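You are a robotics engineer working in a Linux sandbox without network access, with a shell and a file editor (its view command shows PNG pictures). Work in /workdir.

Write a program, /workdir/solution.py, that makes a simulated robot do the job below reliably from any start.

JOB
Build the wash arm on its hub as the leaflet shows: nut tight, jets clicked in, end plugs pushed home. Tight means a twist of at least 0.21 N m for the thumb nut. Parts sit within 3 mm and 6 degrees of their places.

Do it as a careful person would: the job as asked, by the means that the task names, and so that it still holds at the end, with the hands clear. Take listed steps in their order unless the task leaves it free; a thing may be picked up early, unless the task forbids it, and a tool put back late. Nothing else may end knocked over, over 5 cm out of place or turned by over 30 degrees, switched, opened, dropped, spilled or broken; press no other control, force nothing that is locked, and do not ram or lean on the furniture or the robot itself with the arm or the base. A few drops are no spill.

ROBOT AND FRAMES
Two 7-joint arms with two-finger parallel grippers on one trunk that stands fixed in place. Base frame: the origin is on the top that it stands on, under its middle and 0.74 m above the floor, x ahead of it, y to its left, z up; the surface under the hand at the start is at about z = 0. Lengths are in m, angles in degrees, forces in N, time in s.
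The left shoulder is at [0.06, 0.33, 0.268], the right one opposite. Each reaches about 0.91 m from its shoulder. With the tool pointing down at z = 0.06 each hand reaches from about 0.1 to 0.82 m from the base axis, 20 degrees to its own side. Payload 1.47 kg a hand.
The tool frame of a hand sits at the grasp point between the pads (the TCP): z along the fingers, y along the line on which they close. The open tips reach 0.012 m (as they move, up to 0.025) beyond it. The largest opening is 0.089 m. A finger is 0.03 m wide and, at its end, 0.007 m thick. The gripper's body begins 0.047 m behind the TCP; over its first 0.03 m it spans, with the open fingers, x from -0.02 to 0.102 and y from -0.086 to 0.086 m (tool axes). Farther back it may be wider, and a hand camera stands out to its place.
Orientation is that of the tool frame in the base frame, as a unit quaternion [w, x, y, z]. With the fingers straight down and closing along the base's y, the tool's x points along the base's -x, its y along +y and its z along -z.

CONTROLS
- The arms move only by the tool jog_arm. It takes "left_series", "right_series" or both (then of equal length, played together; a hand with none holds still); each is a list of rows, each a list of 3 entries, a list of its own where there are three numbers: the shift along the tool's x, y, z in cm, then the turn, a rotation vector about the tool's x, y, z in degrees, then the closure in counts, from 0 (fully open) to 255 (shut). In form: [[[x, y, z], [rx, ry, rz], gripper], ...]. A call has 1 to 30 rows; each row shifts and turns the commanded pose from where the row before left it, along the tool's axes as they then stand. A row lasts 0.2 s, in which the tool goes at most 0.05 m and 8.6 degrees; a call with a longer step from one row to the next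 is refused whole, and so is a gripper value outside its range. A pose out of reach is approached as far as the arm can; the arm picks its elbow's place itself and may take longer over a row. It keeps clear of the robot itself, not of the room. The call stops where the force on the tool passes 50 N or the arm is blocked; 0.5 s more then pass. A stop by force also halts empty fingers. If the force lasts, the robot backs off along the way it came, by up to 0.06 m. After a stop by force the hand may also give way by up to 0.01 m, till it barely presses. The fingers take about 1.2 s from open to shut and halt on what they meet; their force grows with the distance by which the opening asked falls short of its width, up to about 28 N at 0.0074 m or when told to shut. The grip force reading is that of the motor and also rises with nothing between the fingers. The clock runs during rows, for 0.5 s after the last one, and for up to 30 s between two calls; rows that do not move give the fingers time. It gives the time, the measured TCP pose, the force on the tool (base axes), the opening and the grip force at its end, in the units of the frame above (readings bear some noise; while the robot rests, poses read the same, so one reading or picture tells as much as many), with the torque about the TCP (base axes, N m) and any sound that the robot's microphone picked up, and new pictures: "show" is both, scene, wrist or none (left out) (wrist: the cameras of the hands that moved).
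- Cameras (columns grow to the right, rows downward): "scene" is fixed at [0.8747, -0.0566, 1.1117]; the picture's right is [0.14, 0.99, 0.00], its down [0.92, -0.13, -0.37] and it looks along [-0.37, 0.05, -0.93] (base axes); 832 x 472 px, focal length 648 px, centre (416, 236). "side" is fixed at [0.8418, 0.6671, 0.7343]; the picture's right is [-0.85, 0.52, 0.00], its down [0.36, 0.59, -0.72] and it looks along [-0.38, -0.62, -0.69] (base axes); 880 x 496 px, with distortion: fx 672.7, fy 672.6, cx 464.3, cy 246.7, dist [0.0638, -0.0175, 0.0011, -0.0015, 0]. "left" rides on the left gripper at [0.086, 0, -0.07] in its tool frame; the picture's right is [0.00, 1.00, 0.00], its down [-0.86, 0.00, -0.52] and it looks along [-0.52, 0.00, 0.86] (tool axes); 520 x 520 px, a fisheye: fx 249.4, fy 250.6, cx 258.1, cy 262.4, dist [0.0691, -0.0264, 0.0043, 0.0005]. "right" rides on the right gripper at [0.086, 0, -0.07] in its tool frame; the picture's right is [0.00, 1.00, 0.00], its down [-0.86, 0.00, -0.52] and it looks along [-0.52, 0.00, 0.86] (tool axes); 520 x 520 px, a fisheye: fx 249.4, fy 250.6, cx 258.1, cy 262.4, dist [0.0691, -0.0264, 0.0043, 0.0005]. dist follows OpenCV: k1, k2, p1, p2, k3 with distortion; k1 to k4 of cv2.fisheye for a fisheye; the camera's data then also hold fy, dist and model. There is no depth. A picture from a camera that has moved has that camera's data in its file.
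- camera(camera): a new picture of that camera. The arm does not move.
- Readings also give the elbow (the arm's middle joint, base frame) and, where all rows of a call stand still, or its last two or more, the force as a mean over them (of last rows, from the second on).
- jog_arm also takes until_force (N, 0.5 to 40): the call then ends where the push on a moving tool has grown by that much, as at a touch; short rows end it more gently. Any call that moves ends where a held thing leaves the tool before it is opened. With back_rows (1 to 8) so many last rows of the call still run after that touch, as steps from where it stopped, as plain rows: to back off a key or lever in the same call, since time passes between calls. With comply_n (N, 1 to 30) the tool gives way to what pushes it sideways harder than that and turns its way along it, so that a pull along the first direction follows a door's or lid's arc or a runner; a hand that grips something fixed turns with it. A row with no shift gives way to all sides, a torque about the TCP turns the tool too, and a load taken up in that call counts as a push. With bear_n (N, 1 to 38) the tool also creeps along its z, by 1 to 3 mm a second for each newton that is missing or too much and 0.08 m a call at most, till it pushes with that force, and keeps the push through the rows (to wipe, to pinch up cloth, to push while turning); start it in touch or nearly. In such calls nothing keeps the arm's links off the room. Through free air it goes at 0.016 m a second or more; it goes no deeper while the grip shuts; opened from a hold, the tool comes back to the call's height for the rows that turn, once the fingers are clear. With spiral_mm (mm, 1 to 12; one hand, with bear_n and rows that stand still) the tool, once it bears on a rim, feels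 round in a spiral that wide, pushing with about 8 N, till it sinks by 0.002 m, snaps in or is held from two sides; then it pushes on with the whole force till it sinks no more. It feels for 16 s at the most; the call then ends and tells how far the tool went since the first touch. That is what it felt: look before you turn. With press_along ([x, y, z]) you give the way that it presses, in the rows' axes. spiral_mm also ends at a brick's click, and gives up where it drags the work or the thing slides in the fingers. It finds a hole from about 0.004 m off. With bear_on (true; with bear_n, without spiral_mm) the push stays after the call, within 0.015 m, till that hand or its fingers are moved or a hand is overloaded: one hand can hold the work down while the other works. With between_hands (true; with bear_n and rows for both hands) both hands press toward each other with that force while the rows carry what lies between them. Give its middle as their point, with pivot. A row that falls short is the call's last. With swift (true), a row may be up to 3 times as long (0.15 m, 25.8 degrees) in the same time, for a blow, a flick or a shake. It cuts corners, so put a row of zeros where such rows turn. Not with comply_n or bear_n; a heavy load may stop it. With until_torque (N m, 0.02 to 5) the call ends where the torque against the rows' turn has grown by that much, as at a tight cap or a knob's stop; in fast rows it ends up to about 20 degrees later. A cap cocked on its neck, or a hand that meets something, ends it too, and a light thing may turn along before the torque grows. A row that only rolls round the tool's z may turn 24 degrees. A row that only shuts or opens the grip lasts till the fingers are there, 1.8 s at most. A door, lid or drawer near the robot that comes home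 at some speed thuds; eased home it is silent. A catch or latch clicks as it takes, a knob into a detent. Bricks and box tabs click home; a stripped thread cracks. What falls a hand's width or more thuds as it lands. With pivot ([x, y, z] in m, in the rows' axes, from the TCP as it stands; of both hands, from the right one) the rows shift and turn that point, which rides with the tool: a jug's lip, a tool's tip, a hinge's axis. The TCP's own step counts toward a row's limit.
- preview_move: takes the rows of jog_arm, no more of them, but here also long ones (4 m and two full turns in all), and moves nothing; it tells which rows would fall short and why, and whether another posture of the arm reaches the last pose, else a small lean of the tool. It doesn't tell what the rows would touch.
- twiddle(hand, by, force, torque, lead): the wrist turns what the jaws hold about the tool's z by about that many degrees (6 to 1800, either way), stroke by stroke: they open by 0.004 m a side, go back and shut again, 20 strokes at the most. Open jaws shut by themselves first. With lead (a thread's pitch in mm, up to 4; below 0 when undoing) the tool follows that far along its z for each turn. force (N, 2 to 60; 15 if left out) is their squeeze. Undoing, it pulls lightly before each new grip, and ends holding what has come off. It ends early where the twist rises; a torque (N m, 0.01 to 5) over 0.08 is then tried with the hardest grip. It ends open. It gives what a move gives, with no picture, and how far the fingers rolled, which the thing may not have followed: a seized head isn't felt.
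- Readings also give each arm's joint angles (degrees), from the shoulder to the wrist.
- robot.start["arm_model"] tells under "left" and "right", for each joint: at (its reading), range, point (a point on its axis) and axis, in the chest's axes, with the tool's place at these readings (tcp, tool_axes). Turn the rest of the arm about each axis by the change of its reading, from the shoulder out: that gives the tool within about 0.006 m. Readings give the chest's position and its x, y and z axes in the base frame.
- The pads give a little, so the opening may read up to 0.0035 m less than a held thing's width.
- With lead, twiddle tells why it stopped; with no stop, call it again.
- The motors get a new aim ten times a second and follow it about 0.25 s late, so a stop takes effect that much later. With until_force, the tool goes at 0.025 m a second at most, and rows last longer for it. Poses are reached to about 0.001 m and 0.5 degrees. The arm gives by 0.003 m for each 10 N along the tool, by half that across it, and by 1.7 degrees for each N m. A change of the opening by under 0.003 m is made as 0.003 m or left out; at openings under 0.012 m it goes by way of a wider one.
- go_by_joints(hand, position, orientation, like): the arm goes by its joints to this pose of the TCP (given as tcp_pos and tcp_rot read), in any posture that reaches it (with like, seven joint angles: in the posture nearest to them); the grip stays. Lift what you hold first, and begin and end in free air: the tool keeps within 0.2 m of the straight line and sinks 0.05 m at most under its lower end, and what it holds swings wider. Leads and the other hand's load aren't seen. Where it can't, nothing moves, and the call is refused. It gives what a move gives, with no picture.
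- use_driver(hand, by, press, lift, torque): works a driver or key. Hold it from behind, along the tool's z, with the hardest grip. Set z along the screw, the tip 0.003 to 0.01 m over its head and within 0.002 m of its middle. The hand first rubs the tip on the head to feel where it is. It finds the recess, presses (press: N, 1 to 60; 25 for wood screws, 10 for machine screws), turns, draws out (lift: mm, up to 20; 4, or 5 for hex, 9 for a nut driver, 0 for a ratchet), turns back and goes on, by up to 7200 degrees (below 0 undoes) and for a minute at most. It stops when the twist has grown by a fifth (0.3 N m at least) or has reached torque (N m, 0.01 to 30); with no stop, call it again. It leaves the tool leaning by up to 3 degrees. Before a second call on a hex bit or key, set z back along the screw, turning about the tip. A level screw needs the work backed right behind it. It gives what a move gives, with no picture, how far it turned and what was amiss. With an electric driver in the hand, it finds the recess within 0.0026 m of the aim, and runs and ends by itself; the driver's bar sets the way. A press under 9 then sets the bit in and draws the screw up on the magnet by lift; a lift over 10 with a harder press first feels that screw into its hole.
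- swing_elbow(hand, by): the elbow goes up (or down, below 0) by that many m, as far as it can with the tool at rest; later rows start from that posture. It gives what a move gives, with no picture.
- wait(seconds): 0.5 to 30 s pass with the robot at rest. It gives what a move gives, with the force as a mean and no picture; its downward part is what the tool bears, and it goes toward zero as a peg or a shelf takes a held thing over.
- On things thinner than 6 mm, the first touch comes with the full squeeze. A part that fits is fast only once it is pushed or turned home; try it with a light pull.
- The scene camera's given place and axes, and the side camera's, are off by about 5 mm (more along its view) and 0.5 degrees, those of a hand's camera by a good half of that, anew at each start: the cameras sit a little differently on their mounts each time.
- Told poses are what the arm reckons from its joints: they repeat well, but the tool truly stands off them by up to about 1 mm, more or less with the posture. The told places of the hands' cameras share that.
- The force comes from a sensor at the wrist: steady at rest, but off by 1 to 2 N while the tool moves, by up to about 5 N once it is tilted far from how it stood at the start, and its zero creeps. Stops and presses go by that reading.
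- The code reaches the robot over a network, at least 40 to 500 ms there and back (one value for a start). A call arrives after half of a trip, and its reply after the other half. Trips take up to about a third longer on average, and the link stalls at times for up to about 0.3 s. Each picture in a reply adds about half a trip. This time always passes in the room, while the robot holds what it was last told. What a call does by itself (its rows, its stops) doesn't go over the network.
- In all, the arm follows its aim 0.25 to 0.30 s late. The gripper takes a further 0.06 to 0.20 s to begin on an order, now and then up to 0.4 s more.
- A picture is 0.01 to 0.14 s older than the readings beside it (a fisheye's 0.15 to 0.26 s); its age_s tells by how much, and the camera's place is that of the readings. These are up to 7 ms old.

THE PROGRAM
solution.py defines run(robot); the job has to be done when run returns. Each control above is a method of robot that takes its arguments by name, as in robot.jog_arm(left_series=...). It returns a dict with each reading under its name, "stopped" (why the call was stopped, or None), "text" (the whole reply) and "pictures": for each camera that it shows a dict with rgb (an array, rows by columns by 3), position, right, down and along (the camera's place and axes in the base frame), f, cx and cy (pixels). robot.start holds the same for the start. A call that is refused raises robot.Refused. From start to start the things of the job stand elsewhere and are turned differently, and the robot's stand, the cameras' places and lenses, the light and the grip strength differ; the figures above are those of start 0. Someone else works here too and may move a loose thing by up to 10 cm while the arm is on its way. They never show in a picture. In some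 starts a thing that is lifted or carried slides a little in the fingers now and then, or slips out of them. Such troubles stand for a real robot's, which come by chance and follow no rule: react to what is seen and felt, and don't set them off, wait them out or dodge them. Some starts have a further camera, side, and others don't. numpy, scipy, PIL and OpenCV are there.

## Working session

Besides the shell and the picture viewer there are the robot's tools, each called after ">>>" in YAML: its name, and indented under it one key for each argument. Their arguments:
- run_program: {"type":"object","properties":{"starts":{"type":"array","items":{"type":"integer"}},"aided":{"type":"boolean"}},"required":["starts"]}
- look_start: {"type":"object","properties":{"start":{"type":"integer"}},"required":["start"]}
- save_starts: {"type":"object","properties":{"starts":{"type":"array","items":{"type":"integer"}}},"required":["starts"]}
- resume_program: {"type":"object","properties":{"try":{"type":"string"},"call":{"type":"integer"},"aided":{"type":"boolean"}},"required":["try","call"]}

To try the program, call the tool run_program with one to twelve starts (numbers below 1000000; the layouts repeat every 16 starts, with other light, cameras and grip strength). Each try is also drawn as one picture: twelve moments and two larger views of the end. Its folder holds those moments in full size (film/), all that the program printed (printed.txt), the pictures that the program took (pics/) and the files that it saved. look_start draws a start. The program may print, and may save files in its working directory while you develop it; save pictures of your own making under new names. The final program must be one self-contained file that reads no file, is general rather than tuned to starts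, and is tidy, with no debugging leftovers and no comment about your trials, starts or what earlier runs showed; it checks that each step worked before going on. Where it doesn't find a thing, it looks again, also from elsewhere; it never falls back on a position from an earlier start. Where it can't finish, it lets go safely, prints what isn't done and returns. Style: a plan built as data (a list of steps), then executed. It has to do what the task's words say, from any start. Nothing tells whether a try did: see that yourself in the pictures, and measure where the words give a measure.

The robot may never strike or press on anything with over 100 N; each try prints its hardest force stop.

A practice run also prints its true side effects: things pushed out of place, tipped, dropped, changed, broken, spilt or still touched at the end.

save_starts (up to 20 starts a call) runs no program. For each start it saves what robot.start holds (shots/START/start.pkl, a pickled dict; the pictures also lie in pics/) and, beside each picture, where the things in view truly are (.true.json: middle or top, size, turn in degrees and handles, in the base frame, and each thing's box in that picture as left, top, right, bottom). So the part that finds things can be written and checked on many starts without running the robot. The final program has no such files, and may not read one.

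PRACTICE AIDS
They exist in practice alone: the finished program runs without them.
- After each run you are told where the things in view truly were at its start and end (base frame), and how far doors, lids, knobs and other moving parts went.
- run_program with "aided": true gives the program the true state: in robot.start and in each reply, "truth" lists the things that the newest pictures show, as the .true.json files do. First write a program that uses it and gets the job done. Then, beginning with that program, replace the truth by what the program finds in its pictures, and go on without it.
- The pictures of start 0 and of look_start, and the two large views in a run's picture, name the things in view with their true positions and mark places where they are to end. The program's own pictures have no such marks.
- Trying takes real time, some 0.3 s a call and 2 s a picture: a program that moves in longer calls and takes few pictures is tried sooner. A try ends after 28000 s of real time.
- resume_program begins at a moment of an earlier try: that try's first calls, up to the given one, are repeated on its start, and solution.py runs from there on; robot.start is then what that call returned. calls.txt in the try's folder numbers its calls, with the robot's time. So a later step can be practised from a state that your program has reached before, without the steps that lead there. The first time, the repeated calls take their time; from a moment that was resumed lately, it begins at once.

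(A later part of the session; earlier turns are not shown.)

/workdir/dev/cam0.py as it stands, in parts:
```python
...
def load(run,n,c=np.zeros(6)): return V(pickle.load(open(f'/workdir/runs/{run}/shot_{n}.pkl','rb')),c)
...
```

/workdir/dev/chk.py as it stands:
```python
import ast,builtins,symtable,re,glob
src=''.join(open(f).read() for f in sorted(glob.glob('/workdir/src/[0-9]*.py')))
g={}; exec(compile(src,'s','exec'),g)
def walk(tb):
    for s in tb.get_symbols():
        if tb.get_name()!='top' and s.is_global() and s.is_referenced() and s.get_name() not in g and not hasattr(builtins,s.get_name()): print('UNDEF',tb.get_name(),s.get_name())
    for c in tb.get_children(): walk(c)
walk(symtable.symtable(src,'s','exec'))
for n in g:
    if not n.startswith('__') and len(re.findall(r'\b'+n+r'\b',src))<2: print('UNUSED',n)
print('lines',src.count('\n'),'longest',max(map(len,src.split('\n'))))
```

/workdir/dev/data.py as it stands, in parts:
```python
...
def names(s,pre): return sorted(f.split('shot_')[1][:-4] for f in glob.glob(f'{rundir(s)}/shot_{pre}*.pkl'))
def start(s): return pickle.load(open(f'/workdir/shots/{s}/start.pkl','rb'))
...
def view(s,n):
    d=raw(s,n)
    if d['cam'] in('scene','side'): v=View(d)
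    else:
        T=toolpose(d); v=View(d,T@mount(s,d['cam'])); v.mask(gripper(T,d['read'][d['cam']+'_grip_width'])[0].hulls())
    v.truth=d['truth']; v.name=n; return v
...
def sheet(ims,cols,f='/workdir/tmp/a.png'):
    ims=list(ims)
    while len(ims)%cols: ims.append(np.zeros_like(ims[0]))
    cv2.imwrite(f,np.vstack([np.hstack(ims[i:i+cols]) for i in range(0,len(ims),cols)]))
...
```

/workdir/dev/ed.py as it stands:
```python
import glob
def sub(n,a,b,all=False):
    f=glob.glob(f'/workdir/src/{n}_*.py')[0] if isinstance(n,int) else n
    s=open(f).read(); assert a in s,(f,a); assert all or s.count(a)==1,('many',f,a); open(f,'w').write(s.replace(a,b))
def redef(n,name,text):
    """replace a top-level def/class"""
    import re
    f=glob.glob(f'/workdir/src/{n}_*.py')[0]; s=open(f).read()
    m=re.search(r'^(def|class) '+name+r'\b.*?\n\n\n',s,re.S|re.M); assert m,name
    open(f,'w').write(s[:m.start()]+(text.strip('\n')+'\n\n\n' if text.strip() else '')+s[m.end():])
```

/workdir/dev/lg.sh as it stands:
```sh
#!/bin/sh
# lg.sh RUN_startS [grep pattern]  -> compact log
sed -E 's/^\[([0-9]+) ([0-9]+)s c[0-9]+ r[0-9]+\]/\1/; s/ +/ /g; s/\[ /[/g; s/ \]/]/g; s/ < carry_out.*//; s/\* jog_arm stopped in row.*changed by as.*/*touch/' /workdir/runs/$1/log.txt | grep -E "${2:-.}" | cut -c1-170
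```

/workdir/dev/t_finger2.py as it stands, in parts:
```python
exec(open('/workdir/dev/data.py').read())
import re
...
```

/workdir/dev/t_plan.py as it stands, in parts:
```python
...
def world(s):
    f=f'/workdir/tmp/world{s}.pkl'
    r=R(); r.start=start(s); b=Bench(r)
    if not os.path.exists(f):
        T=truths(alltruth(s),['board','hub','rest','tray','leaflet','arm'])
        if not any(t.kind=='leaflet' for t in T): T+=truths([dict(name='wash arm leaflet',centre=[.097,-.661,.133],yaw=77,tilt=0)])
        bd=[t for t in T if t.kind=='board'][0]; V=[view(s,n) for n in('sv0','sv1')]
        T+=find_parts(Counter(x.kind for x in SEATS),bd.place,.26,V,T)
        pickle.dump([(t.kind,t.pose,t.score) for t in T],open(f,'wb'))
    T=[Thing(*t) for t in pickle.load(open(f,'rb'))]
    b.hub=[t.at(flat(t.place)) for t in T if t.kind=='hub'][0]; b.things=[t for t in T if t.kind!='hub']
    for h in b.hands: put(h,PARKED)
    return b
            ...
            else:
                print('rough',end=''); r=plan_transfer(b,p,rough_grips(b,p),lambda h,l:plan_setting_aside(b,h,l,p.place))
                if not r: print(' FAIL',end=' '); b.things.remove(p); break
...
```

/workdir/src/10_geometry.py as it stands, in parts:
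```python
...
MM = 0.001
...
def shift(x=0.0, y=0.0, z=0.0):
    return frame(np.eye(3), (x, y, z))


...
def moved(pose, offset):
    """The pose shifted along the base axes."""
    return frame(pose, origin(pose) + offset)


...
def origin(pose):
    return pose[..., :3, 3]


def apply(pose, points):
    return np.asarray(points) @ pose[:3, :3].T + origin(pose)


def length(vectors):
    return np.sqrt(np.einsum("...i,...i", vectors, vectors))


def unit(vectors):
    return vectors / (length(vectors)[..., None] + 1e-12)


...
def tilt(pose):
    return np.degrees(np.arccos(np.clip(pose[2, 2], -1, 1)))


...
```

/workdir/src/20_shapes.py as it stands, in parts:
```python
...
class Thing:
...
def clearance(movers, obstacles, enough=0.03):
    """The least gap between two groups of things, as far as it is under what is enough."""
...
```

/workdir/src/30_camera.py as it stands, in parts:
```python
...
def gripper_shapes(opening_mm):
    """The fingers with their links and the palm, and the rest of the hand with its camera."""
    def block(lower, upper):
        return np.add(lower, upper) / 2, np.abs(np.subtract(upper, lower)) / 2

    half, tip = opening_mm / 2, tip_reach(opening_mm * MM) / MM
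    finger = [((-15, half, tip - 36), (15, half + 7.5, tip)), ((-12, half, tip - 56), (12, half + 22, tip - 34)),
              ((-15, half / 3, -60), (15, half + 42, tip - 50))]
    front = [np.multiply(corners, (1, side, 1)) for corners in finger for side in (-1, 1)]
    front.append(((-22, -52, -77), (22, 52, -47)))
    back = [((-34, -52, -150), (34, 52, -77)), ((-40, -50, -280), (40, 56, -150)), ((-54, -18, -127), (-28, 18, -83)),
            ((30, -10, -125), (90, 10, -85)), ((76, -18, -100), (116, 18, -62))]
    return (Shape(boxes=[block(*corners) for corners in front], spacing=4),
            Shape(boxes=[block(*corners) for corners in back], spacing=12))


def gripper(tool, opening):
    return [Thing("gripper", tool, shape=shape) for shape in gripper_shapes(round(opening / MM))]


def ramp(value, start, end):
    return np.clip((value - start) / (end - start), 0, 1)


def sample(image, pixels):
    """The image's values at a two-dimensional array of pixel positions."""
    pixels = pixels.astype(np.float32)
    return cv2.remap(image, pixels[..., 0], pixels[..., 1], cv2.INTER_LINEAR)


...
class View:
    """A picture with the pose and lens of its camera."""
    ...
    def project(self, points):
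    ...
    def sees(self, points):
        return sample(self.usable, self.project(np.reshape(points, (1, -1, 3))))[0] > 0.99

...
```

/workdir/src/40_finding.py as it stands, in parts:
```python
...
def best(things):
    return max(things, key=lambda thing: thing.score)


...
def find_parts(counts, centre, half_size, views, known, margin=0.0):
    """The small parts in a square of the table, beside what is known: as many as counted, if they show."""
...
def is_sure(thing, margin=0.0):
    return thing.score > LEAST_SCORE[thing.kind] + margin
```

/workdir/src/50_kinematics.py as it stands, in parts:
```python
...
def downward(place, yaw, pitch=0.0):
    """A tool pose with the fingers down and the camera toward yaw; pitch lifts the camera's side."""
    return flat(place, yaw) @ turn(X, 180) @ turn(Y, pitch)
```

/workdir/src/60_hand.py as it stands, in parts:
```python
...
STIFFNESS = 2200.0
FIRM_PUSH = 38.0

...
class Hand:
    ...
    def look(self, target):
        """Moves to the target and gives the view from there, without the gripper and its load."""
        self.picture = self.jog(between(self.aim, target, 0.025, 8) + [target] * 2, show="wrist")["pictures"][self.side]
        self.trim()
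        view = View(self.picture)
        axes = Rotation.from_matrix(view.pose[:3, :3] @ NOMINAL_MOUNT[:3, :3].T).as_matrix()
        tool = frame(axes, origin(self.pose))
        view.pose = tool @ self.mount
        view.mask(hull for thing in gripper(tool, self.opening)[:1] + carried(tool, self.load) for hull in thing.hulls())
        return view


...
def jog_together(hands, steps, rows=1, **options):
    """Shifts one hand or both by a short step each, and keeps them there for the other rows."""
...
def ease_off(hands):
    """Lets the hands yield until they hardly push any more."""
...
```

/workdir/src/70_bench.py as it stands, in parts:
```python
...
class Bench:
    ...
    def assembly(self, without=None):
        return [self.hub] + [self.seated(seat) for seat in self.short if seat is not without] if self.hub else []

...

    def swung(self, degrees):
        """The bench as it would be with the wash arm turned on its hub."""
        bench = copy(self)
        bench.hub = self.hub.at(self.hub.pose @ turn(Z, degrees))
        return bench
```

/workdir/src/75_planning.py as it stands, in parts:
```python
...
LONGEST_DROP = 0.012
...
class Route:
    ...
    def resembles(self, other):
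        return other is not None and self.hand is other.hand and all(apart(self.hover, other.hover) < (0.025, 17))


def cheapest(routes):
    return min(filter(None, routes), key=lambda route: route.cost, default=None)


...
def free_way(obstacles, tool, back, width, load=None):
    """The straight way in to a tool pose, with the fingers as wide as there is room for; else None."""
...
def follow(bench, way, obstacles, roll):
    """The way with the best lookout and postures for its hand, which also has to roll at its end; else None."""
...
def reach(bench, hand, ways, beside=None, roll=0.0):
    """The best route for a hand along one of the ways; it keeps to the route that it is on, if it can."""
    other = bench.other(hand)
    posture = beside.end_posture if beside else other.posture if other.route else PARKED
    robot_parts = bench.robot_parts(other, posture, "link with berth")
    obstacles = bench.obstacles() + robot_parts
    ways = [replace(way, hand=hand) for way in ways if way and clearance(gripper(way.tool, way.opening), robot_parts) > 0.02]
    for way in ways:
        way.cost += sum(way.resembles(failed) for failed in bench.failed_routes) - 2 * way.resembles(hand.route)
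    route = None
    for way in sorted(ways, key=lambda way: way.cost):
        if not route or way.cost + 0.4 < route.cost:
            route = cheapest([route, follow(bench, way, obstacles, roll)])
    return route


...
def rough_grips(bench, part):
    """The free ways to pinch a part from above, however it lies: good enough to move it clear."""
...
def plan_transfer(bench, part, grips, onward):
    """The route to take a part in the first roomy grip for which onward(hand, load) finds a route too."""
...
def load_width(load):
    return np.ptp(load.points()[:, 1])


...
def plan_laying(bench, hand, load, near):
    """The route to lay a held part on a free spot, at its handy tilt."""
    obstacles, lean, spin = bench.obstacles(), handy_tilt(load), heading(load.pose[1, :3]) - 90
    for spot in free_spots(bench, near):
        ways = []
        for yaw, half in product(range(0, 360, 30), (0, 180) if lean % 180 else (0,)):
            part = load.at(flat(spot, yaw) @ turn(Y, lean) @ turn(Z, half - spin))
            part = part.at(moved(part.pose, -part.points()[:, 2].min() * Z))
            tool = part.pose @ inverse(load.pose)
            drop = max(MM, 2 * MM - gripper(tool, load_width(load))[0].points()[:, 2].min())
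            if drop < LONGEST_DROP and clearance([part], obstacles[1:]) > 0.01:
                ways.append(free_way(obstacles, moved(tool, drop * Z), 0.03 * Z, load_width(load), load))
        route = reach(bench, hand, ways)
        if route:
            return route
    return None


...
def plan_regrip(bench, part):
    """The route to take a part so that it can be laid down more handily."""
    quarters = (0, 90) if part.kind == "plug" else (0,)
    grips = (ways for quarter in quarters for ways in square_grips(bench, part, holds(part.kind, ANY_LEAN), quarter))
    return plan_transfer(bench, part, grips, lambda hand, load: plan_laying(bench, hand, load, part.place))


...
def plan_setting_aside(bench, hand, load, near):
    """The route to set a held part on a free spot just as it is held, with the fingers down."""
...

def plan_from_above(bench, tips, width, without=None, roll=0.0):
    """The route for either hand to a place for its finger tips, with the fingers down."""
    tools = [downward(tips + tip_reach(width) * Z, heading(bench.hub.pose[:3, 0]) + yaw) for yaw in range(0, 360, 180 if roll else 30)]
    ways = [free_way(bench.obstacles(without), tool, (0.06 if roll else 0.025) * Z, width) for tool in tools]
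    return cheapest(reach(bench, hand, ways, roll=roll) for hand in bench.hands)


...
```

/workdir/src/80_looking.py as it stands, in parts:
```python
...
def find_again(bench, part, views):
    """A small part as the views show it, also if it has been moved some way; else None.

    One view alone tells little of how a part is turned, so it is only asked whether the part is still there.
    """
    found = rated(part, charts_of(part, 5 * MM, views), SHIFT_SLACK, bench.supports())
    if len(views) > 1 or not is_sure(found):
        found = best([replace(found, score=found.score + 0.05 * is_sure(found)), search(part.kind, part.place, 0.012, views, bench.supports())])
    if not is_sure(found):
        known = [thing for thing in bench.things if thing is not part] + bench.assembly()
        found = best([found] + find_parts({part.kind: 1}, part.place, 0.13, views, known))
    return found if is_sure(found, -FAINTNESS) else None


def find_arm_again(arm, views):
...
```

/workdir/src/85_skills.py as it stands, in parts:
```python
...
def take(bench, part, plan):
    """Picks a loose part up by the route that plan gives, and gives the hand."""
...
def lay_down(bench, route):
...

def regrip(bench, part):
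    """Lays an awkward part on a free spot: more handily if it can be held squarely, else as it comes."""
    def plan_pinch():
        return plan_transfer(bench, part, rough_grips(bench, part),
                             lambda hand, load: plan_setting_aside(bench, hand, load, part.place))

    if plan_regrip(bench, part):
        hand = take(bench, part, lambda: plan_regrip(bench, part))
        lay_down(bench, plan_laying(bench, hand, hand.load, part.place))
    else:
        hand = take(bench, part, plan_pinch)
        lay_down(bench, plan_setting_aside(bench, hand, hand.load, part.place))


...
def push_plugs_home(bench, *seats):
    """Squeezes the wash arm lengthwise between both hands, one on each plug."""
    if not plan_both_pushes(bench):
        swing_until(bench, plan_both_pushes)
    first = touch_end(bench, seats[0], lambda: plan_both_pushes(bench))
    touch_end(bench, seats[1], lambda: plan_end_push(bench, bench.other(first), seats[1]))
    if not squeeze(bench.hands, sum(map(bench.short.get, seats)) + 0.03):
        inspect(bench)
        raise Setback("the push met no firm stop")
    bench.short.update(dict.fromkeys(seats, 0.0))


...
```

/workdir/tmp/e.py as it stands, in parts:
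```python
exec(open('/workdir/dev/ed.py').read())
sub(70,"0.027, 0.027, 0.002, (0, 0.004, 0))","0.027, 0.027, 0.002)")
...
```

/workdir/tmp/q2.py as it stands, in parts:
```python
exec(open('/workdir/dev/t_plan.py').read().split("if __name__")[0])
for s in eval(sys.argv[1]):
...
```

```bash
cd /workdir && sed -n '/^LEAST_SCORE/,$p' src/40_finding.py | sed -n '1,4p'; sed -n '/^def rated/,$p' src/40_finding.py; grep -n -A4 '^def is_sure\|^def best\|^def charts_of' src/40_finding.py; dev/lg.sh 027_start79 | awk '/STEP fit the first end/{p=1} /STEP push/{p=0} p' | grep -vE ' hub |load|touch|part|feel' | cut -c1-150; for s in 66 69 70 72 78 79; do dev/lg.sh 027_start$s | grep -B2 'heard' | grep push | sed -E 's/.* ([-0-9.]+)\]$/\1/' | tr '\n' ' '; echo; done
```

```text
LEAST_SCORE = {"ring": 1.1, "spacer": 1.25, "nut": 0.85, "plug": 0.8, "red jet": 1.35, "blue jet": 1.35,
               "hub": 0.6, "rotor": 0.6, "arm": 0.8, "board": 1.3, "rest": 1.3, "tray": 1.0, "leaflet": 0.55}


def rated(guess, charts, slack, blockers=()):
    """The guess fitted to the charts' views, with a score for its edges and its colour."""
    found = fit(guess, [chart.view for chart in charts], slack, blockers)
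    found.score += sum(chart.match(found, np.zeros((1, 3)))[0] / len(charts) for chart in charts)
    return found


def search(kind, near, spread, views, supports=(), shape=None):
    """The best match for a thing of this kind within a square round a point."""
    sought = Thing(kind, flat(near), shape=shape)
    charts = charts_of(sought, spread, views)
    if not charts:
        return sought
    offsets = grid(spread, 1.5 * charts[0].cell)
    guesses = []
    for attitude in attitudes(kind):
        guess = sought.at(frame(attitude, near))
        shifts = settled(guess, offsets, supports)
        scores = np.mean([chart.match(guess, shifts) for chart in charts], axis=0)
        guesses.append(Thing(kind, moved(guess.pose, shifts[scores.argmax()]), scores.max(), shape))
    guesses.sort(key=lambda guess: -guess.score)
    if kind not in SMALL_PARTS:
        return rated(guesses[0], charts, LEVEL_SLACK)
    fits = [rated(guess, charts, FREE_SLACK, supports) for guess in guesses[:5]]
    fits += [rated(guess, charts, RESTING_SLACK, supports) for guess in list(filter(lies_square, guesses))[:3]]
    for found in fits:
        afloat = abs(settled(found, np.zeros((1, 3)), supports)[0, 2])
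        found.score -= 0.15 * ramp(afloat, 1.5 * MM, 5 * MM) + 0.1 * (not lies_square(found) or tilt(found.pose) > 170)
        found.score += FAINT_COLLAR * (kind == "nut" and tilt(found.pose) > 170)
    return best(fits)


def lies_square(thing):
    return abs(wrap(tilt(thing.pose), 90)) < 0.1


def best(things):
    return max(things, key=lambda thing: thing.score)


def spots(kind, centre, half_size, views, count, taken):
    """The likeliest places for a small part in a square of the table, where no other thing is."""
    offsets = grid(half_size, 4 * MM)
    side = round(len(offsets) ** 0.5)
    heat, seen = 0, 0.7
    for view in views:
        chart = Chart(view, kind, centre, half_size + 0.03, 2 * MM)
        below = Thing(kind, flat(level(view.eye) + centre * Z))
        scores = chart.match(below, offsets + centre - below.place).reshape(side, side)
        weight = view.sees(centre + offsets) * unit(view.eye - centre - offsets)[:, 2] ** 2
        heat, seen = heat + weight * cv2.dilate(scores, np.ones((3, 3))).ravel(), seen + weight
    heat = heat / seen
    for thing in taken:
        heat[thing.distance(centre + offsets + 6 * MM * Z) < 8 * MM] = -np.inf
    places = []
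    for _ in range(count):
        places.append(centre + offsets[heat.argmax()])
        heat[length(centre + offsets - places[-1]) < 1.2 * SHAPES[kind].radius] = -np.inf
    return places


def find_parts(counts, centre, half_size, views, known, margin=0.0):
    """The small parts in a square of the table, beside what is known: as many as counted, if they show."""
    supports = [thing for thing in known if thing.kind in TOPS]
    parts = []
    for kind in filter(counts.get, SMALL_PARTS):
        taken = [thing for thing in known + parts if thing.kind not in ("board", "rest")]
        candidates = []
        for spot in spots(kind, level(centre) + 16 * MM * Z, half_size, views, counts[kind] + (2 if kind in VIVID else 8), taken):
            steepest = sorted((view for view in views if view.sees(spot)), key=lambda view: -unit(view.eye - spot)[2])
            candidates.append(search(kind, spot, 0.012, steepest[:3], supports))
            if len(distinct([found for found in candidates if is_sure(found, 0.25)], taken)) == counts[kind]:
                break
        parts += distinct([found for found in candidates if is_sure(found, margin)], taken)[:counts[kind]]
    return parts


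def distinct(candidates, taken):
    """The candidates, the best first, without those that overlap a better one or a thing already taken."""
    kept = []
    for found in sorted(candidates, key=lambda found: -found.score):
        if clearance([found], taken + kept) > -3 * MM and all(length(found.place - other.place) > 8 * MM for other in taken + kept):
            kept.append(found)
    return kept


LEAST_SCORE = {"ring": 1.1, "spacer": 1.25, "nut": 0.85, "plug": 0.8, "red jet": 1.35, "blue jet": 1.35,
               "hub": 0.6, "rotor": 0.6, "arm": 0.8, "board": 1.3, "rest": 1.3, "tray": 1.0, "leaflet": 0.55}


def is_sure(thing, margin=0.0):
    return thing.score > LEAST_SCORE[thing.kind] + margin


138:def charts_of(thing, spread, views):
139-    """Charts for those of the views that show the square round a thing from above."""
140-    kind, near, radius = thing.kind, thing.place, thing.shape.radius
141-    views = [view for view in views if view.sees(near + grid(spread, spread)).any() and unit(view.eye - near)[2] > 0.4]
142-    pixel = min((length(view.eye - near) / view.focal[0] for view in views), default=0)
--
183:def best(things):
184-    return max(things, key=lambda thing: thing.score)
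185-
186-
187-def spots(kind, centre, half_size, views, count, taken):
--
237:def is_sure(thing, margin=0.0):
238-    return thing.score > LEAST_SCORE[thing.kind] + margin
239-
240-
443 STEP fit the first end plug
443 route left [344.2 -143.7 70.] z[-0. 0. -1.] cam-90 w75 o89 cost0.4 q[60 8 1 121 0 51 -29]
451 > swing_until
451 route right [401.4 -488.8 73.] z[-0. -0. -1.] cam-35 w42 o56 cost0.6 q[-20 -22 5 146 2 56 18]
465 route right [321. -173.3 44.2] z[0. 0. -1.] cam-2 w29 o43 cost2.4 q[37 -27 8 158 5 49 43]
473 route right [483.4 -662.6 70.8] z[0. -0. -1.] cam115 w29 o43 cost1.5 q[-39 37 2 79 -1 64 -152]
475 route left [351.2 -380.4 67.2] z[0.3 -0.6 -0.8] cam-65 w30 o44 cost1.5 q[54 30 9 107 -18 4 13]
484 route right [480.6 -664.5 70.8] z[0. -0. -1.] cam115 w29 o43 cost-1.3 q[-39 37 2 79 -1 64 -152]
490 * jog_arm stopped in row 10 (right hand): it sank and bears again, or is held fr 
490 inserted short 14.4
496 sits first end plug True plug [479. -655.7 55.] t90 h-65.4 s0.00 ERR[1. -1.7 -1.] (t4 y-66.0) 0.40 short 20.0
496 STEP fit the second end plug
496 route left [358.2 -261.6 70.] z[-0. 0. -1.] cam-90 w75 o89 cost0.3 q[65 28 0 92 0 60 -25]
503 > swing_until
503 route right [402.3 -488.5 73.] z[-0. -0. -1.] cam-65 w42 o56 cost0.6 q[-20 -14 6 140 2 55 50]
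517 route left [360.4 -269.1 44.1] z[0. -0. -1.] cam-95 w29 o43 cost1.4 q[65 30 0 91 0 59 -30]
529 route left [353.2 -303.9 70.7] z[0. 0. -1.] cam-75 w29 o43 cost0.6 q[60 35 -1 83 0 62 -16]
530 route right [440.3 -633.4 70.9] z[-0. -0. -1.] cam-75 w30 o44 cost1.0 q[-33 6 3 120 0 54 45]
538 > let_go
540 > lay_down
540 route left [360. -269.1 44.3] z[0. -0. -1.] cam-95 w29 o43 cost-1.8 q[58 42 -1 71 0 67 -38]
549 STEP fit the second end plug
549 route left [360.7 -269.5 44.6] z[0. -0. -1.] cam-95 w29 o43 cost1.8 q[58 43 -1 70 0 67 -38]
555 route left [352.7 -304. 70.7] z[-0. -0. -1.] cam-75 w29 o43 cost1.5 q[60 35 -1 83 1 62 -16]
556 route right [430.6 -594.9 70.9] z[-0. -0. -1.] cam-75 w30 o44 cost1.1 q[-35 -11 -1 140 0 51 39]
563 > let_go
565 > lay_down
565 route left [360.7 -269.4 44.4] z[0. -0. -1.] cam-95 w29 o43 cost-1.8 q[58 43 -1 71 0 67 -38]
574 STEP fit the second end plug
574 route left [360.9 -270.2 44.5] z[0. -0. -1.] cam-96 w29 o43 cost2.8 q[58 43 -1 70 0 67 -38]
580 route left [353.2 -303.2 70.4] z[-0. 0. -1.] cam-75 w29 o43 cost2.5 q[60 35 -1 83 1 62 -16]
581 route right [430.5 -594.5 70.9] z[0. 0. -1.] cam105 w30 o44 cost1.3 q[80 -61 -88 105 -62 84 -101]
588 route left [350.9 -304.1 70.4] z[-0. 0. -1.] cam-75 w29 o43 cost0.5 q[60 35 -1 83 1 62 -15]
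591 > let_go
593 > lay_down
593 route left [361.1 -270.2 44.4] z[0. -0. -1.] cam-96 w29 o43 cost-1.8 q[58 43 -1 70 0 67 -38]
602 STEP fit the second end plug
606 > find_rotor
607 route right [370.8 -483.3 200.] z[0. -0. -1.] cam0 w75 o89 cost0.5 q[-30 -29 -7 135 -3 74 -35]
612 route left [369.8 -185.5 110.] z[-0. 0. -1.] cam-90 w75 o89 cost0.4 q[60 14 1 106 0 60 -29]
620 route left [489.8 -185.6 110.] z[-0. 0. -1.] cam-90 w75 o89 cost0.2 q[51 27 0 87 0 66 -39]
623 leaflet [173.9 -637. 136.] t60 h-3.2 s1.35
623 tray [234.7 55.9 -0.] t0 h-0.1 s1.34 ERR[-0.3 5.9 -5.] (t0 y90.0)
623 board [429.5 -221.1 -0.] t0 h-0.2 s2.41 ERR[-0.5 -1.1] (t0 y90.0)
623 rest [457.8 -822.8 -0.] t0 h1.6 s2.42
623 plug [358.5 -293.6 28.4] t90 h84.9 s1.06 ERR[-0.5 -0.6 -0.6] (t0 y84.0)
623 route left [360.5 -270.7 44.2] z[0. -0. -1.] cam-95 w29 o43 cost2.8 q[58 43 -1 70 0 67 -38]
631 route left [352.2 -304.6 71.] z[0. -0. -1.] cam-75 w29 o43 cost2.5 q[60 35 -1 83 1 62 -16]
632 route right [419.1 -552.4 69.9] z[-0.1 0.3 -0.9] cam-75 w30 o44 cost1.4 q[-50 -2 9 129 12 70 28]
640 route left [352.2 -303.4 71.] z[0. -0. -1.] cam-75 w29 o43 cost0.6 q[56 35 4 83 -3 62 -14]
646 * jog_arm stopped in row 10 (left hand): it sank and bears again, or is held fro 
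646 inserted short 4.7
652 sits second end plug True plug [357.4 -326.4 55.] t90 h104.6 s0.00 ERR[-0.6 -1.4 0.] (t2 y105.0) 0.27 short 5.5
18.6 22.2 19.8 22.6 18.3 21.8 16.5 20.3 15.5 17.2 8.9 13. 
20.4 23. 11.7 16.1 6.8 10.4 9.7 13.3 11.1 13.5 18.4 21.6 
17. 19. 8.4 11.7 21. 23.8 12.7 15.8 17.5 19.8 8.5 11.7 
10. 13.6 9.7 13.2 16. 18.5 19. 20.3 14.9 20.2 
14.2 16.3 18.5 22.9 22. 25.4 8.9 11.8 9. 11.7 18.6 21.7 
19.8 23.1 5.5 11.9 7.9 11.2 7.2 11.5 17.3 21.4 12. 16.7 
```

```bash
cd /workdir && export OMP_NUM_THREADS=1 OPENBLAS_NUM_THREADS=1 && python3 - <<'E'
exec(open('dev/ed.py').read())
sub(30,"""    finger = [((-15, half, tip - 36), (15, half + 7.5, tip)), ((-12, half, tip - 56), (12, half + 22, tip - 34)),
              ((-15, half / 3, -60), (15, half + 42, tip - 50))]""","""    finger = [((-15, half, tip - 36), (15, half + 7.5, tip)), ((-12, half, tip - 36), (12, half + 14.5, tip - 7)),
              ((-12, half, tip - 56), (12, half + 22, tip - 34)), ((-15, half / 3, -60), (15, half + 42, tip - 50))]""")
redef(60,'squeeze','''
def squeeze(left, right, stroke):
    """Presses the hands toward each other, evenly and bit by bit; gives whether both met a firm stop within the stroke."""
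    def span():
        return origin(right.pose) - origin(left.pose)

    narrowest, pushes = length(span()) - stroke, np.zeros(2)
    for _ in range(16):
        before = span()
        jog_together([left, right], [(pushes[1] - pushes[0]) / STIFFNESS * unit(before)] * 2, 6, between_hands=True,
                     bear_n=min(pushes.mean() + 9, FIRM_PUSH), pivot=(-before / 2 @ right.aim[:3, :3]).tolist())
        pushes = np.maximum([-left.contact_force, right.contact_force] @ unit(before), 0)
        firm = pushes.min() > FIRM_PUSH - 2 and length(before) - length(span()) < MM
        if firm or length(span()) < narrowest:
            break
    ease_off([left, right])
    return firm
''')
sub(60,"FIRM_PUSH = 38.0","FIRM_PUSH = 36.0")
sub(85,"squeeze(bench.hands,","squeeze(*bench.hands,")
sub(70,'''    def swung(self''','''    def failures(self, route):
        return sum(route.resembles(failed) for failed in self.failed_routes)

    def swung(self''')
sub(75,'''    robot_parts = bench.robot_parts(other, posture, "link with berth")
    obstacles = bench.obstacles() + robot_parts
    ways = [replace(way, hand=hand) for way in ways if way and clearance(gripper(way.tool, way.opening), robot_parts) > 0.02]
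    for way in ways:
        way.cost += sum(way.resembles(failed) for failed in bench.failed_routes) - 2 * way.resembles(hand.route)
    route = None
    for way in sorted(ways, key=lambda way: way.cost):
        if not route or way.cost + 0.4 < route.cost:
            route = cheapest([route, follow(bench, way, obstacles, roll)])
    return route''','''    obstacles, ways, route = bench.obstacles(), [replace(way, hand=hand) for way in ways if way], None
    roomy, bare = (bench.robot_parts(other, posture, link) for link in ("link with berth", "link"))
    for way in ways:
        way.cost += bench.failures(way) - 2 * way.resembles(hand.route)
    for way in sorted(ways, key=lambda way: way.cost):
        robot_parts = bare if way.resembles(hand.route) else roomy
        if (not route or way.cost + 0.4 < route.cost) and clearance(gripper(way.tool, way.opening), robot_parts) > 0.02:
            route = cheapest([route, follow(bench, way, obstacles + robot_parts, roll)])
    return route''')
sub(75,'''            if drop < LONGEST_DROP and clearance([part], obstacles[1:]) > 0.01:
                ways.append(free_way(obstacles, moved(tool, drop * Z), 0.03 * Z, load_width(load), load))
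''','''            if drop < LONGEST_DROP and clearance([part], obstacles[1:]) > 0.01:
                way = free_way(obstacles, moved(tool, drop * Z), 0.03 * Z, load_width(load), load)
                room = clearance(gripper(downward(spot + 0.026 * Z, yaw) @ shift(0.012), 0.03), obstacles[1:])
                ways.append(way and replace(way, cost=way.cost + 3 * ramp(room, 0.03, 0.01)))
''')
sub(75,'''"""The route to lay a held part on a free spot, at its handy tilt."""''','''"""The route to lay a held part on a free spot, at its handy tilt and with room to take it again."""''')
redef(85,'regrip','''
def regrip(bench, part):
    """Lays an awkward part on a free spot: more handily if it can be held squarely, else as it comes."""
    square = plan_regrip(bench, part)
    rough = (not square or bench.failures(square)) and plan_pinch(bench, part)
    squarely = square and not (rough and bench.failures(rough) < bench.failures(square))
    hand = take(bench, part, partial(plan_regrip if squarely else plan_pinch, bench, part))
    bench.failed_routes.append(hand.taking_route)
    lay_down(bench, (plan_laying if squarely else plan_setting_aside)(bench, hand, hand.load, part.place))
''')
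sub(75,'''def plan_from_above(''','''def plan_pinch(bench, part):
    """The route to take a part anyhow so that it can be set aside."""
    return plan_transfer(bench, part, rough_grips(bench, part), lambda hand, load: plan_setting_aside(bench, hand, load, part.place))


def plan_from_above(''')
sub(80,'''    if not is_sure(found):
        known = [thing for thing in bench.things if thing is not part] + bench.assembly()
        found = best([found] + find_parts({part.kind: 1}, part.place, 0.13, views, known))
''','''    known = [thing for thing in bench.things if thing is not part] + bench.assembly()
    for stale in range(len(views)):
        if not is_sure(found):
            found = best([found] + find_parts({part.kind: 1}, part.place, 0.13, views[stale:], known))
''')
sub('dev/t_plan.py',"plan_transfer(b,p,rough_grips(b,p),lambda h,l:plan_setting_aside(b,h,l,p.place))","plan_pinch(b,p)")
E
python3 dev/chk.py
(timeout 1500 python3 dev/t_plan.py '[0,2,4,6,8,10,12,14]' > tmp/o1.txt 2>&1 &) ; timeout 1500 python3 dev/t_plan.py '[11,1,3,5,7,9,13,15]' > tmp/o2.txt 2>&1; sleep 20; cat tmp/o1.txt tmp/o2.txt | sed -E 's/ t0 [lr][0-9.]+\/[0-9] [lr][0-9.]+\/[0-9]//g; s/\/[0-9]//g'
```

```text
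lines 2260 longest 144
Still running in the background as job /tmp/bash_jobs.1000/16ac47ab46f4 (pid 9356).
```

```bash
cd /workdir; cat tmp/o1.txt tmp/o2.txt | sed -E 's/ t0 [lr][0-9.]+\/[0-9] [lr][0-9.]+\/[0-9]//g; s/\/[0-9]//g; s/\| (rin|blu|red|spa|nut) (\|)/|/g; s/\| (rin|blu|red|spa|nut) (\|)/|/g; s/\| (rin|blu|red|spa|nut) (\|)/|/g'; ps aux | grep t_plan | head -3
```

```text
0  | arm yaw40 | spa REGRIP(t61) | blu t90 l3.4 l2.3 | blu t90 r4.4 r2.8 | blu REGRIP(t90)rough w23 x-6 t90 r3.4 r3.1 | plu t90 l1.7 l1.3 hold r0.7 2 x23 yaw40 | plu SW30 t90 r2.7 r1.4 hold l0.4 2 x-23 yaw70 | push l1.3 108s
2  | arm yaw0 | spa t49 l1.8 l0.5 | blu t90 l2.6 l2.5 | blu REGRIP(t90) t90 l2.8 l2.0 | blu REGRIP(t90)rough w22 x-6 t90 l2.1 l1.9 | red REGRIP(t90) t90 l2.3 l2.3 | red REGRIP(t90)rough w23 x-10 t90 l2.2 l1.8 | plu SW-40 t90 r3.0 r2.6 hold l0.4 3 x23 yaw-40 | plu t90 l1.2 l0.5 hold r1.3 2 x23 yaw-40 | push r2.5 96s
4  | arm yaw-40 | blu REGRIP(t90)rough w22 x-10 t90 l2.8 l1.9 | red REGRIP(t90) t90 l2.6 l2.5 | plu t90 r3.9 r3.1 hold l0.4 2 x23 yaw-40 | plu t90 l1.6 l0.7 hold r0.5 2 x23 yaw-40 | push r3.4 76s
6  | arm yaw20 | nut t39 l7.4 l0.4 | plu t90 l4.3 l3.6 hold r0.5 3 x23 yaw20 | plu SW-70 t90 l3.3 l1.2 hold r0.5 2 x23 yaw-50 <51s> | push r1.0 139s
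8  | arm yaw0 | nut t36 r2.1 r0.4 <29s> | blu t90 l4.8 l4.0 | blu REGRIP(t90)rough w24 x-10 t90 l3.7 l2.6 | blu REGRIP(t90)rough w23 x-6 t90 r3.0 r1.4 | blu REGRIP(t90)rough w23 x-10 t90 r2.2 r2.0 | red t90 r2.2 r1.9 | red t90 l3.9 l2.0 | plu SW-30 t90 r1.7 r1.1 hold l1.0 3 x23 yaw-30 | plu SW-20 t90 l1.3 l0.5 hold r0.5 2 x23 yaw-50 | push r0.6 113s
10  | arm yaw0 | spa t59 r2.0 r0.4 | blu REGRIP(t90) t90 r3.4 r2.6 | blu REGRIP(t90)rough w22 x-10 t90 r2.0 r1.7 | blu REGRIP(t90) t90 r2.9 r1.8 | plu SW-60 t90 r3.7 r1.4 hold l1.6 3 x23 yaw-60 | plu SW150 t90 r2.4 r1.6 hold l2.2 3 x23 yaw90 <63s> | push l1.7 146s
12  | rin t40 r1.3 r0.4 | arm yaw-40 | spa t50 l2.6 l0.4 | blu t90 l3.4 l2.5 | blu REGRIP(t90) t90 l2.8 l2.7 | red REGRIP(t90)rough w23 x-6 t90 r3.3 r1.4 | red REGRIP(t90)rough w24 x-6 REGRIP(t90) t90 l3.8 l3.4 | plu t90 r1.3 r0.8 hold l0.8 2 x23 yaw-40 | plu SW-30 t90 l1.4 l0.5 hold r0.5 2 x23 yaw-70 | push r0.8 81s
14  | arm yaw-40 | nut t90 l1.5 l1.1 | blu REGRIP(t90) t90 l5.7 l5.4 | red REGRIP(t90)rough w24 x-6 SW-10 t90 l5.2 l4.1 | plu t90 r1.5 r0.9 hold l0.8 2 x23 yaw-50 | plu t90 l1.7 l0.9 hold r0.5 2 x23 yaw-50 | push r1.2 86s
11  | arm yaw60 | blu t90 r3.3 r2.9 | blu t90 r3.3 r2.0 | red REGRIP(t90) t90 r4.6 r3.2 | plu SW-130 t90 r3.2 r1.6 hold l1.8 3 x23 yaw-70 <52s> | plu REGRIP(t118) SW-170! t90 r2.0 r1.6 hold l2.6 3 x23 yaw120 <57s> SW-20 | push l2.2 185s
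1  | arm yaw0 | blu REGRIP(t90)rough w24 x-6 t90 r2.7 r1.8 | blu REGRIP(t90)rough w23 x-6 SW-10 t90 l2.9 l1.7 | red REGRIP(t90)rough w19 x-6 t90 r3.4 r2.8 | plu SW-20 t90 r1.7 r1.2 hold l1.1 2 x23 yaw-30 | plu t90 l1.4 l0.7 hold r0.6 2 x23 yaw-30 | push r0.8 81s
3  | arm yaw-40 | spa REGRIP(t58) | nut t41 r1.5 r0.6 | blu REGRIP(t90)rough w24 x-6 t90 r2.5 r1.8 | red t90 r2.7 r1.4 | red REGRIP(t180)rough w16 x-10 REGRIP(t180) t90 r3.0 r2.1 | plu SW-20 t90 r3.8 r1.3 hold l1.5 3 x23 yaw-60 | plu SW150 t90 r2.4 r1.6 hold l1.9 3 x23 yaw90 <60s> | push l1.6 138s
5  | arm yaw-40 | blu REGRIP(t90) t90 r3.2 r2.4 | blu REGRIP(t90) t90 l3.5 l2.9 | red SW-10 t90 l4.5 l4.4 | red REGRIP(t90)rough w24 x-6 t90 l2.6 l2.5 | plu t90 r2.0 r0.5 hold l0.7 2 x23 yaw-50 | plu SW-20 t90 l1.5 l0.5 hold r0.5 2 x23 yaw-70 | push r0.6 93s
7  | arm yaw-40 | spa REGRIP(t54)rough w29 x-13 <29s> | blu t90 l6.9 l2.5 | blu REGRIP(t90)rough w23 x-6 t90 l2.8 l2.3 | blu REGRIP(t90)rough w24 x-6 t90 l3.1 l2.5 | red REGRIP(t90)rough w23 x-10 SW10 t90 l3.1 l2.4 | plu t90 r3.5 r1.7 hold l1.9 2 x23 yaw-30 | plu SW-10 t90 l2.4 l1.3 hold r0.4 3 x23 yaw-40 | push r1.4 107s
9  | arm yaw0 | nut t90 l1.7 l0.8 | blu REGRIP(t90)rough w22 x-6 t90 l3.2 l2.2 | blu REGRIP(t90)rough w24 x-0 t90 r3.7 r2.3 | plu SW-40 t90 r2.0 r0.5 hold l1.2 2 x-23 yaw-40 | plu t90 l1.6 l0.8 hold r0.6 2 x23 yaw-40 | push r0.8 107s
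13  | arm yaw0 | blu REGRIP(t90)rough w24 x-10 t90 r2.3 r1.4 | blu REGRIP(t90)rough w24 x-6 t90 r4.9 r2.5 | plu SW-70 t90 r2.9 r2.3 hold l1.9 3 x23 yaw-70 <31s> | plu SW170 t90 r1.9 r1.1 hold l3.1 3 x23 yaw100 <68s> | push l2.2 172s
15  | rin t31 r1.6 r0.5 | arm yaw-40 | nut t37 r2.6 r0.6 | blu REGRIP(t90) t90 r2.1 r1.9 | blu REGRIP(t90)rough w22 x-6 t90 r3.6 r2.0 | red REGRIP(t90)rough w24 x-6 t90 r3.6 r3.1/X | plu SW-20 t90 r3.1/X r2.0 hold l1.5 3 x23 yaw-60 | plu SW-20 t90 l1.5 l1.0 hold r0.6 2 x23 yaw-80 <30s> | push r0.8 101s
agent     9630  0.0  0.0   4320  2696 ?        S    02:18   0:00 grep t_plan
```

```bash
cd /workdir && export OMP_NUM_THREADS=1 OPENBLAS_NUM_THREADS=1 && cat > tmp/v.py <<'E'
exec(open('/workdir/dev/data.py').read())
ims=[]
for s in range(16):
    T=[Thing(*t) for t in pickle.load(open(f'/workdir/tmp/world{s}.pkl','rb'))]
    lf=[t for t in T if t.kind=='leaflet'][0]
    u,w=np.meshgrid(np.linspace(-.21,.21,400),np.linspace(0.0,.15,143))
    P=apply(lf.pose,np.stack([w,u,0*u],-1))
    c=[]
    cands=[View(p) for n,p in start(s)['pictures'].items() if n in('scene','side')]+[view(s,n) for n in names(s,'') if n[:3] in('sce','sid','hub','arm')]
    for v in cands:
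        im=sample(v.image.astype(np.float32),v.project(P)); ok=v.sees(P.reshape(-1,3)).mean()
        g=im.mean(-1); c.append((ok**4*np.abs(cv2.Laplacian(cv2.GaussianBlur(g,(0,0),1.2),cv2.CV_32F))[60:].mean()/(g.mean()+.2),im))
    im=max(c,key=lambda x:x[0])[1]; im=np.ascontiguousarray(((im/np.percentile(im,90)).clip(0,1)*255).astype(np.uint8)[...,::-1]); cv2.putText(im,str(s),(370,14),0,.5,(0,0,255),2); ims.append(im)
sheet(ims,3)
E
python3 tmp/v.py
```

```text
Traceback (most recent call last):
  File "/workdir/tmp/v.py", line 11, in <module>
    im=sample(v.image.astype(np.float32),v.project(P)); ok=v.sees(P.reshape(-1,3)).mean()
                                                           ~~~~~~^^^^^^^^^^^^^^^^^
  File "/workdir/src/30_camera.py", line 101, in sees
    return sample(self.usable, self.project(np.reshape(points, (1, -1, 3))))[0] > 0.99
           ~~~~~~^^^^^^^^^^^^^^^^^^^^^^^^^^^^^^^^^^^^^^^^^^^^^^^^^^^^^^^^^^^
  File "/workdir/src/30_camera.py", line 46, in sample
    return cv2.remap(image, pixels[..., 0], pixels[..., 1], cv2.INTER_LINEAR)
           ~~~~~~~~~^^^^^^^^^^^^^^^^^^^^^^^^^^^^^^^^^^^^^^^^^^^^^^^^^^^^^^^^^
cv2.error: OpenCV(4.12.0) /io/opencv/modules/imgproc/src/imgwarp.cpp:1713: error: (-215:Assertion failed) dst.cols < SHRT_MAX && dst.rows < SHRT_MAX && src.cols < SHRT_MAX && src.rows < SHRT_MAX in function 'remap'
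```

View /workdir/tmp/a.png

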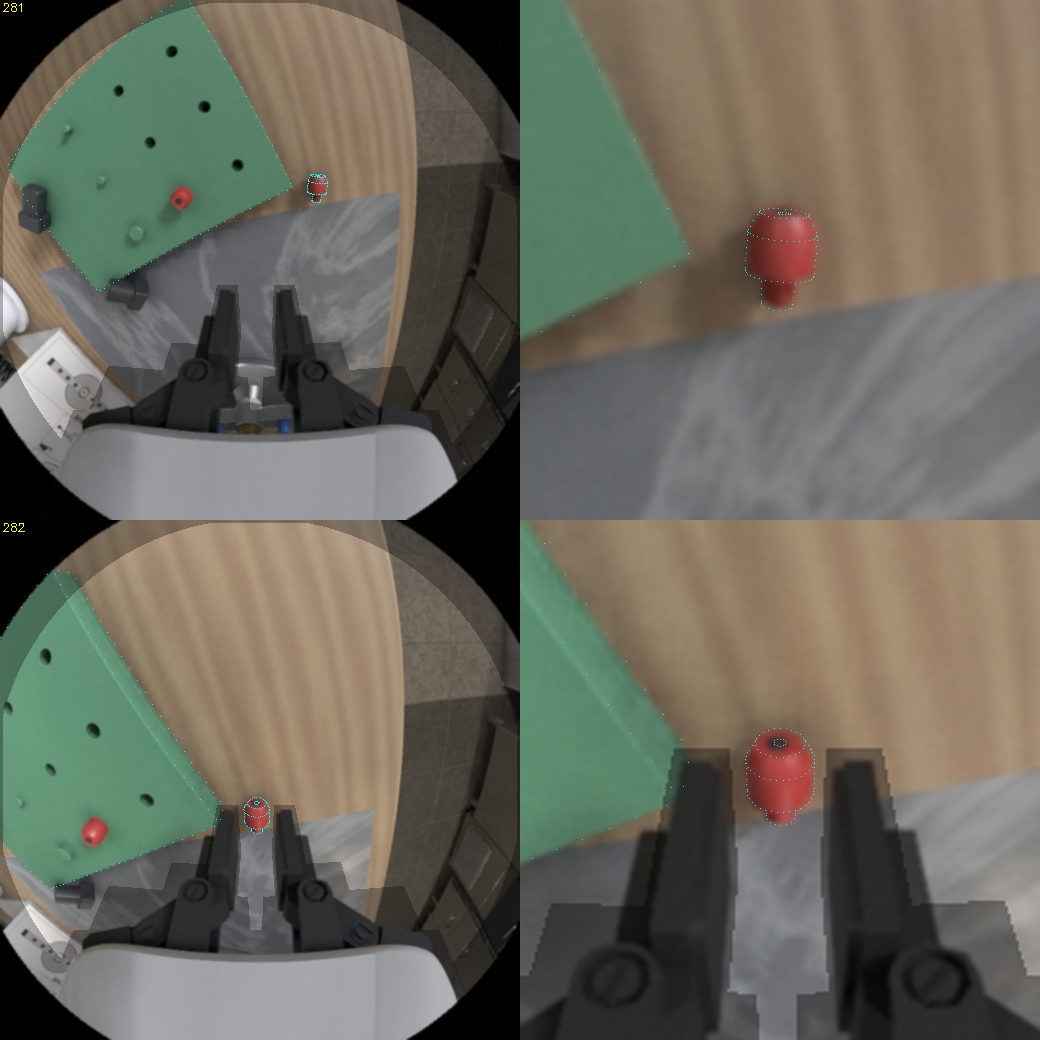

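```bash
cd /workdir && export OMP_NUM_THREADS=1 OPENBLAS_NUM_THREADS=1 && sed -i 's/v.sees(P.reshape(-1,3))/v.sees(P[::4,::4])/' tmp/v.py && python3 tmp/v.py
```

```text
(no output)
```

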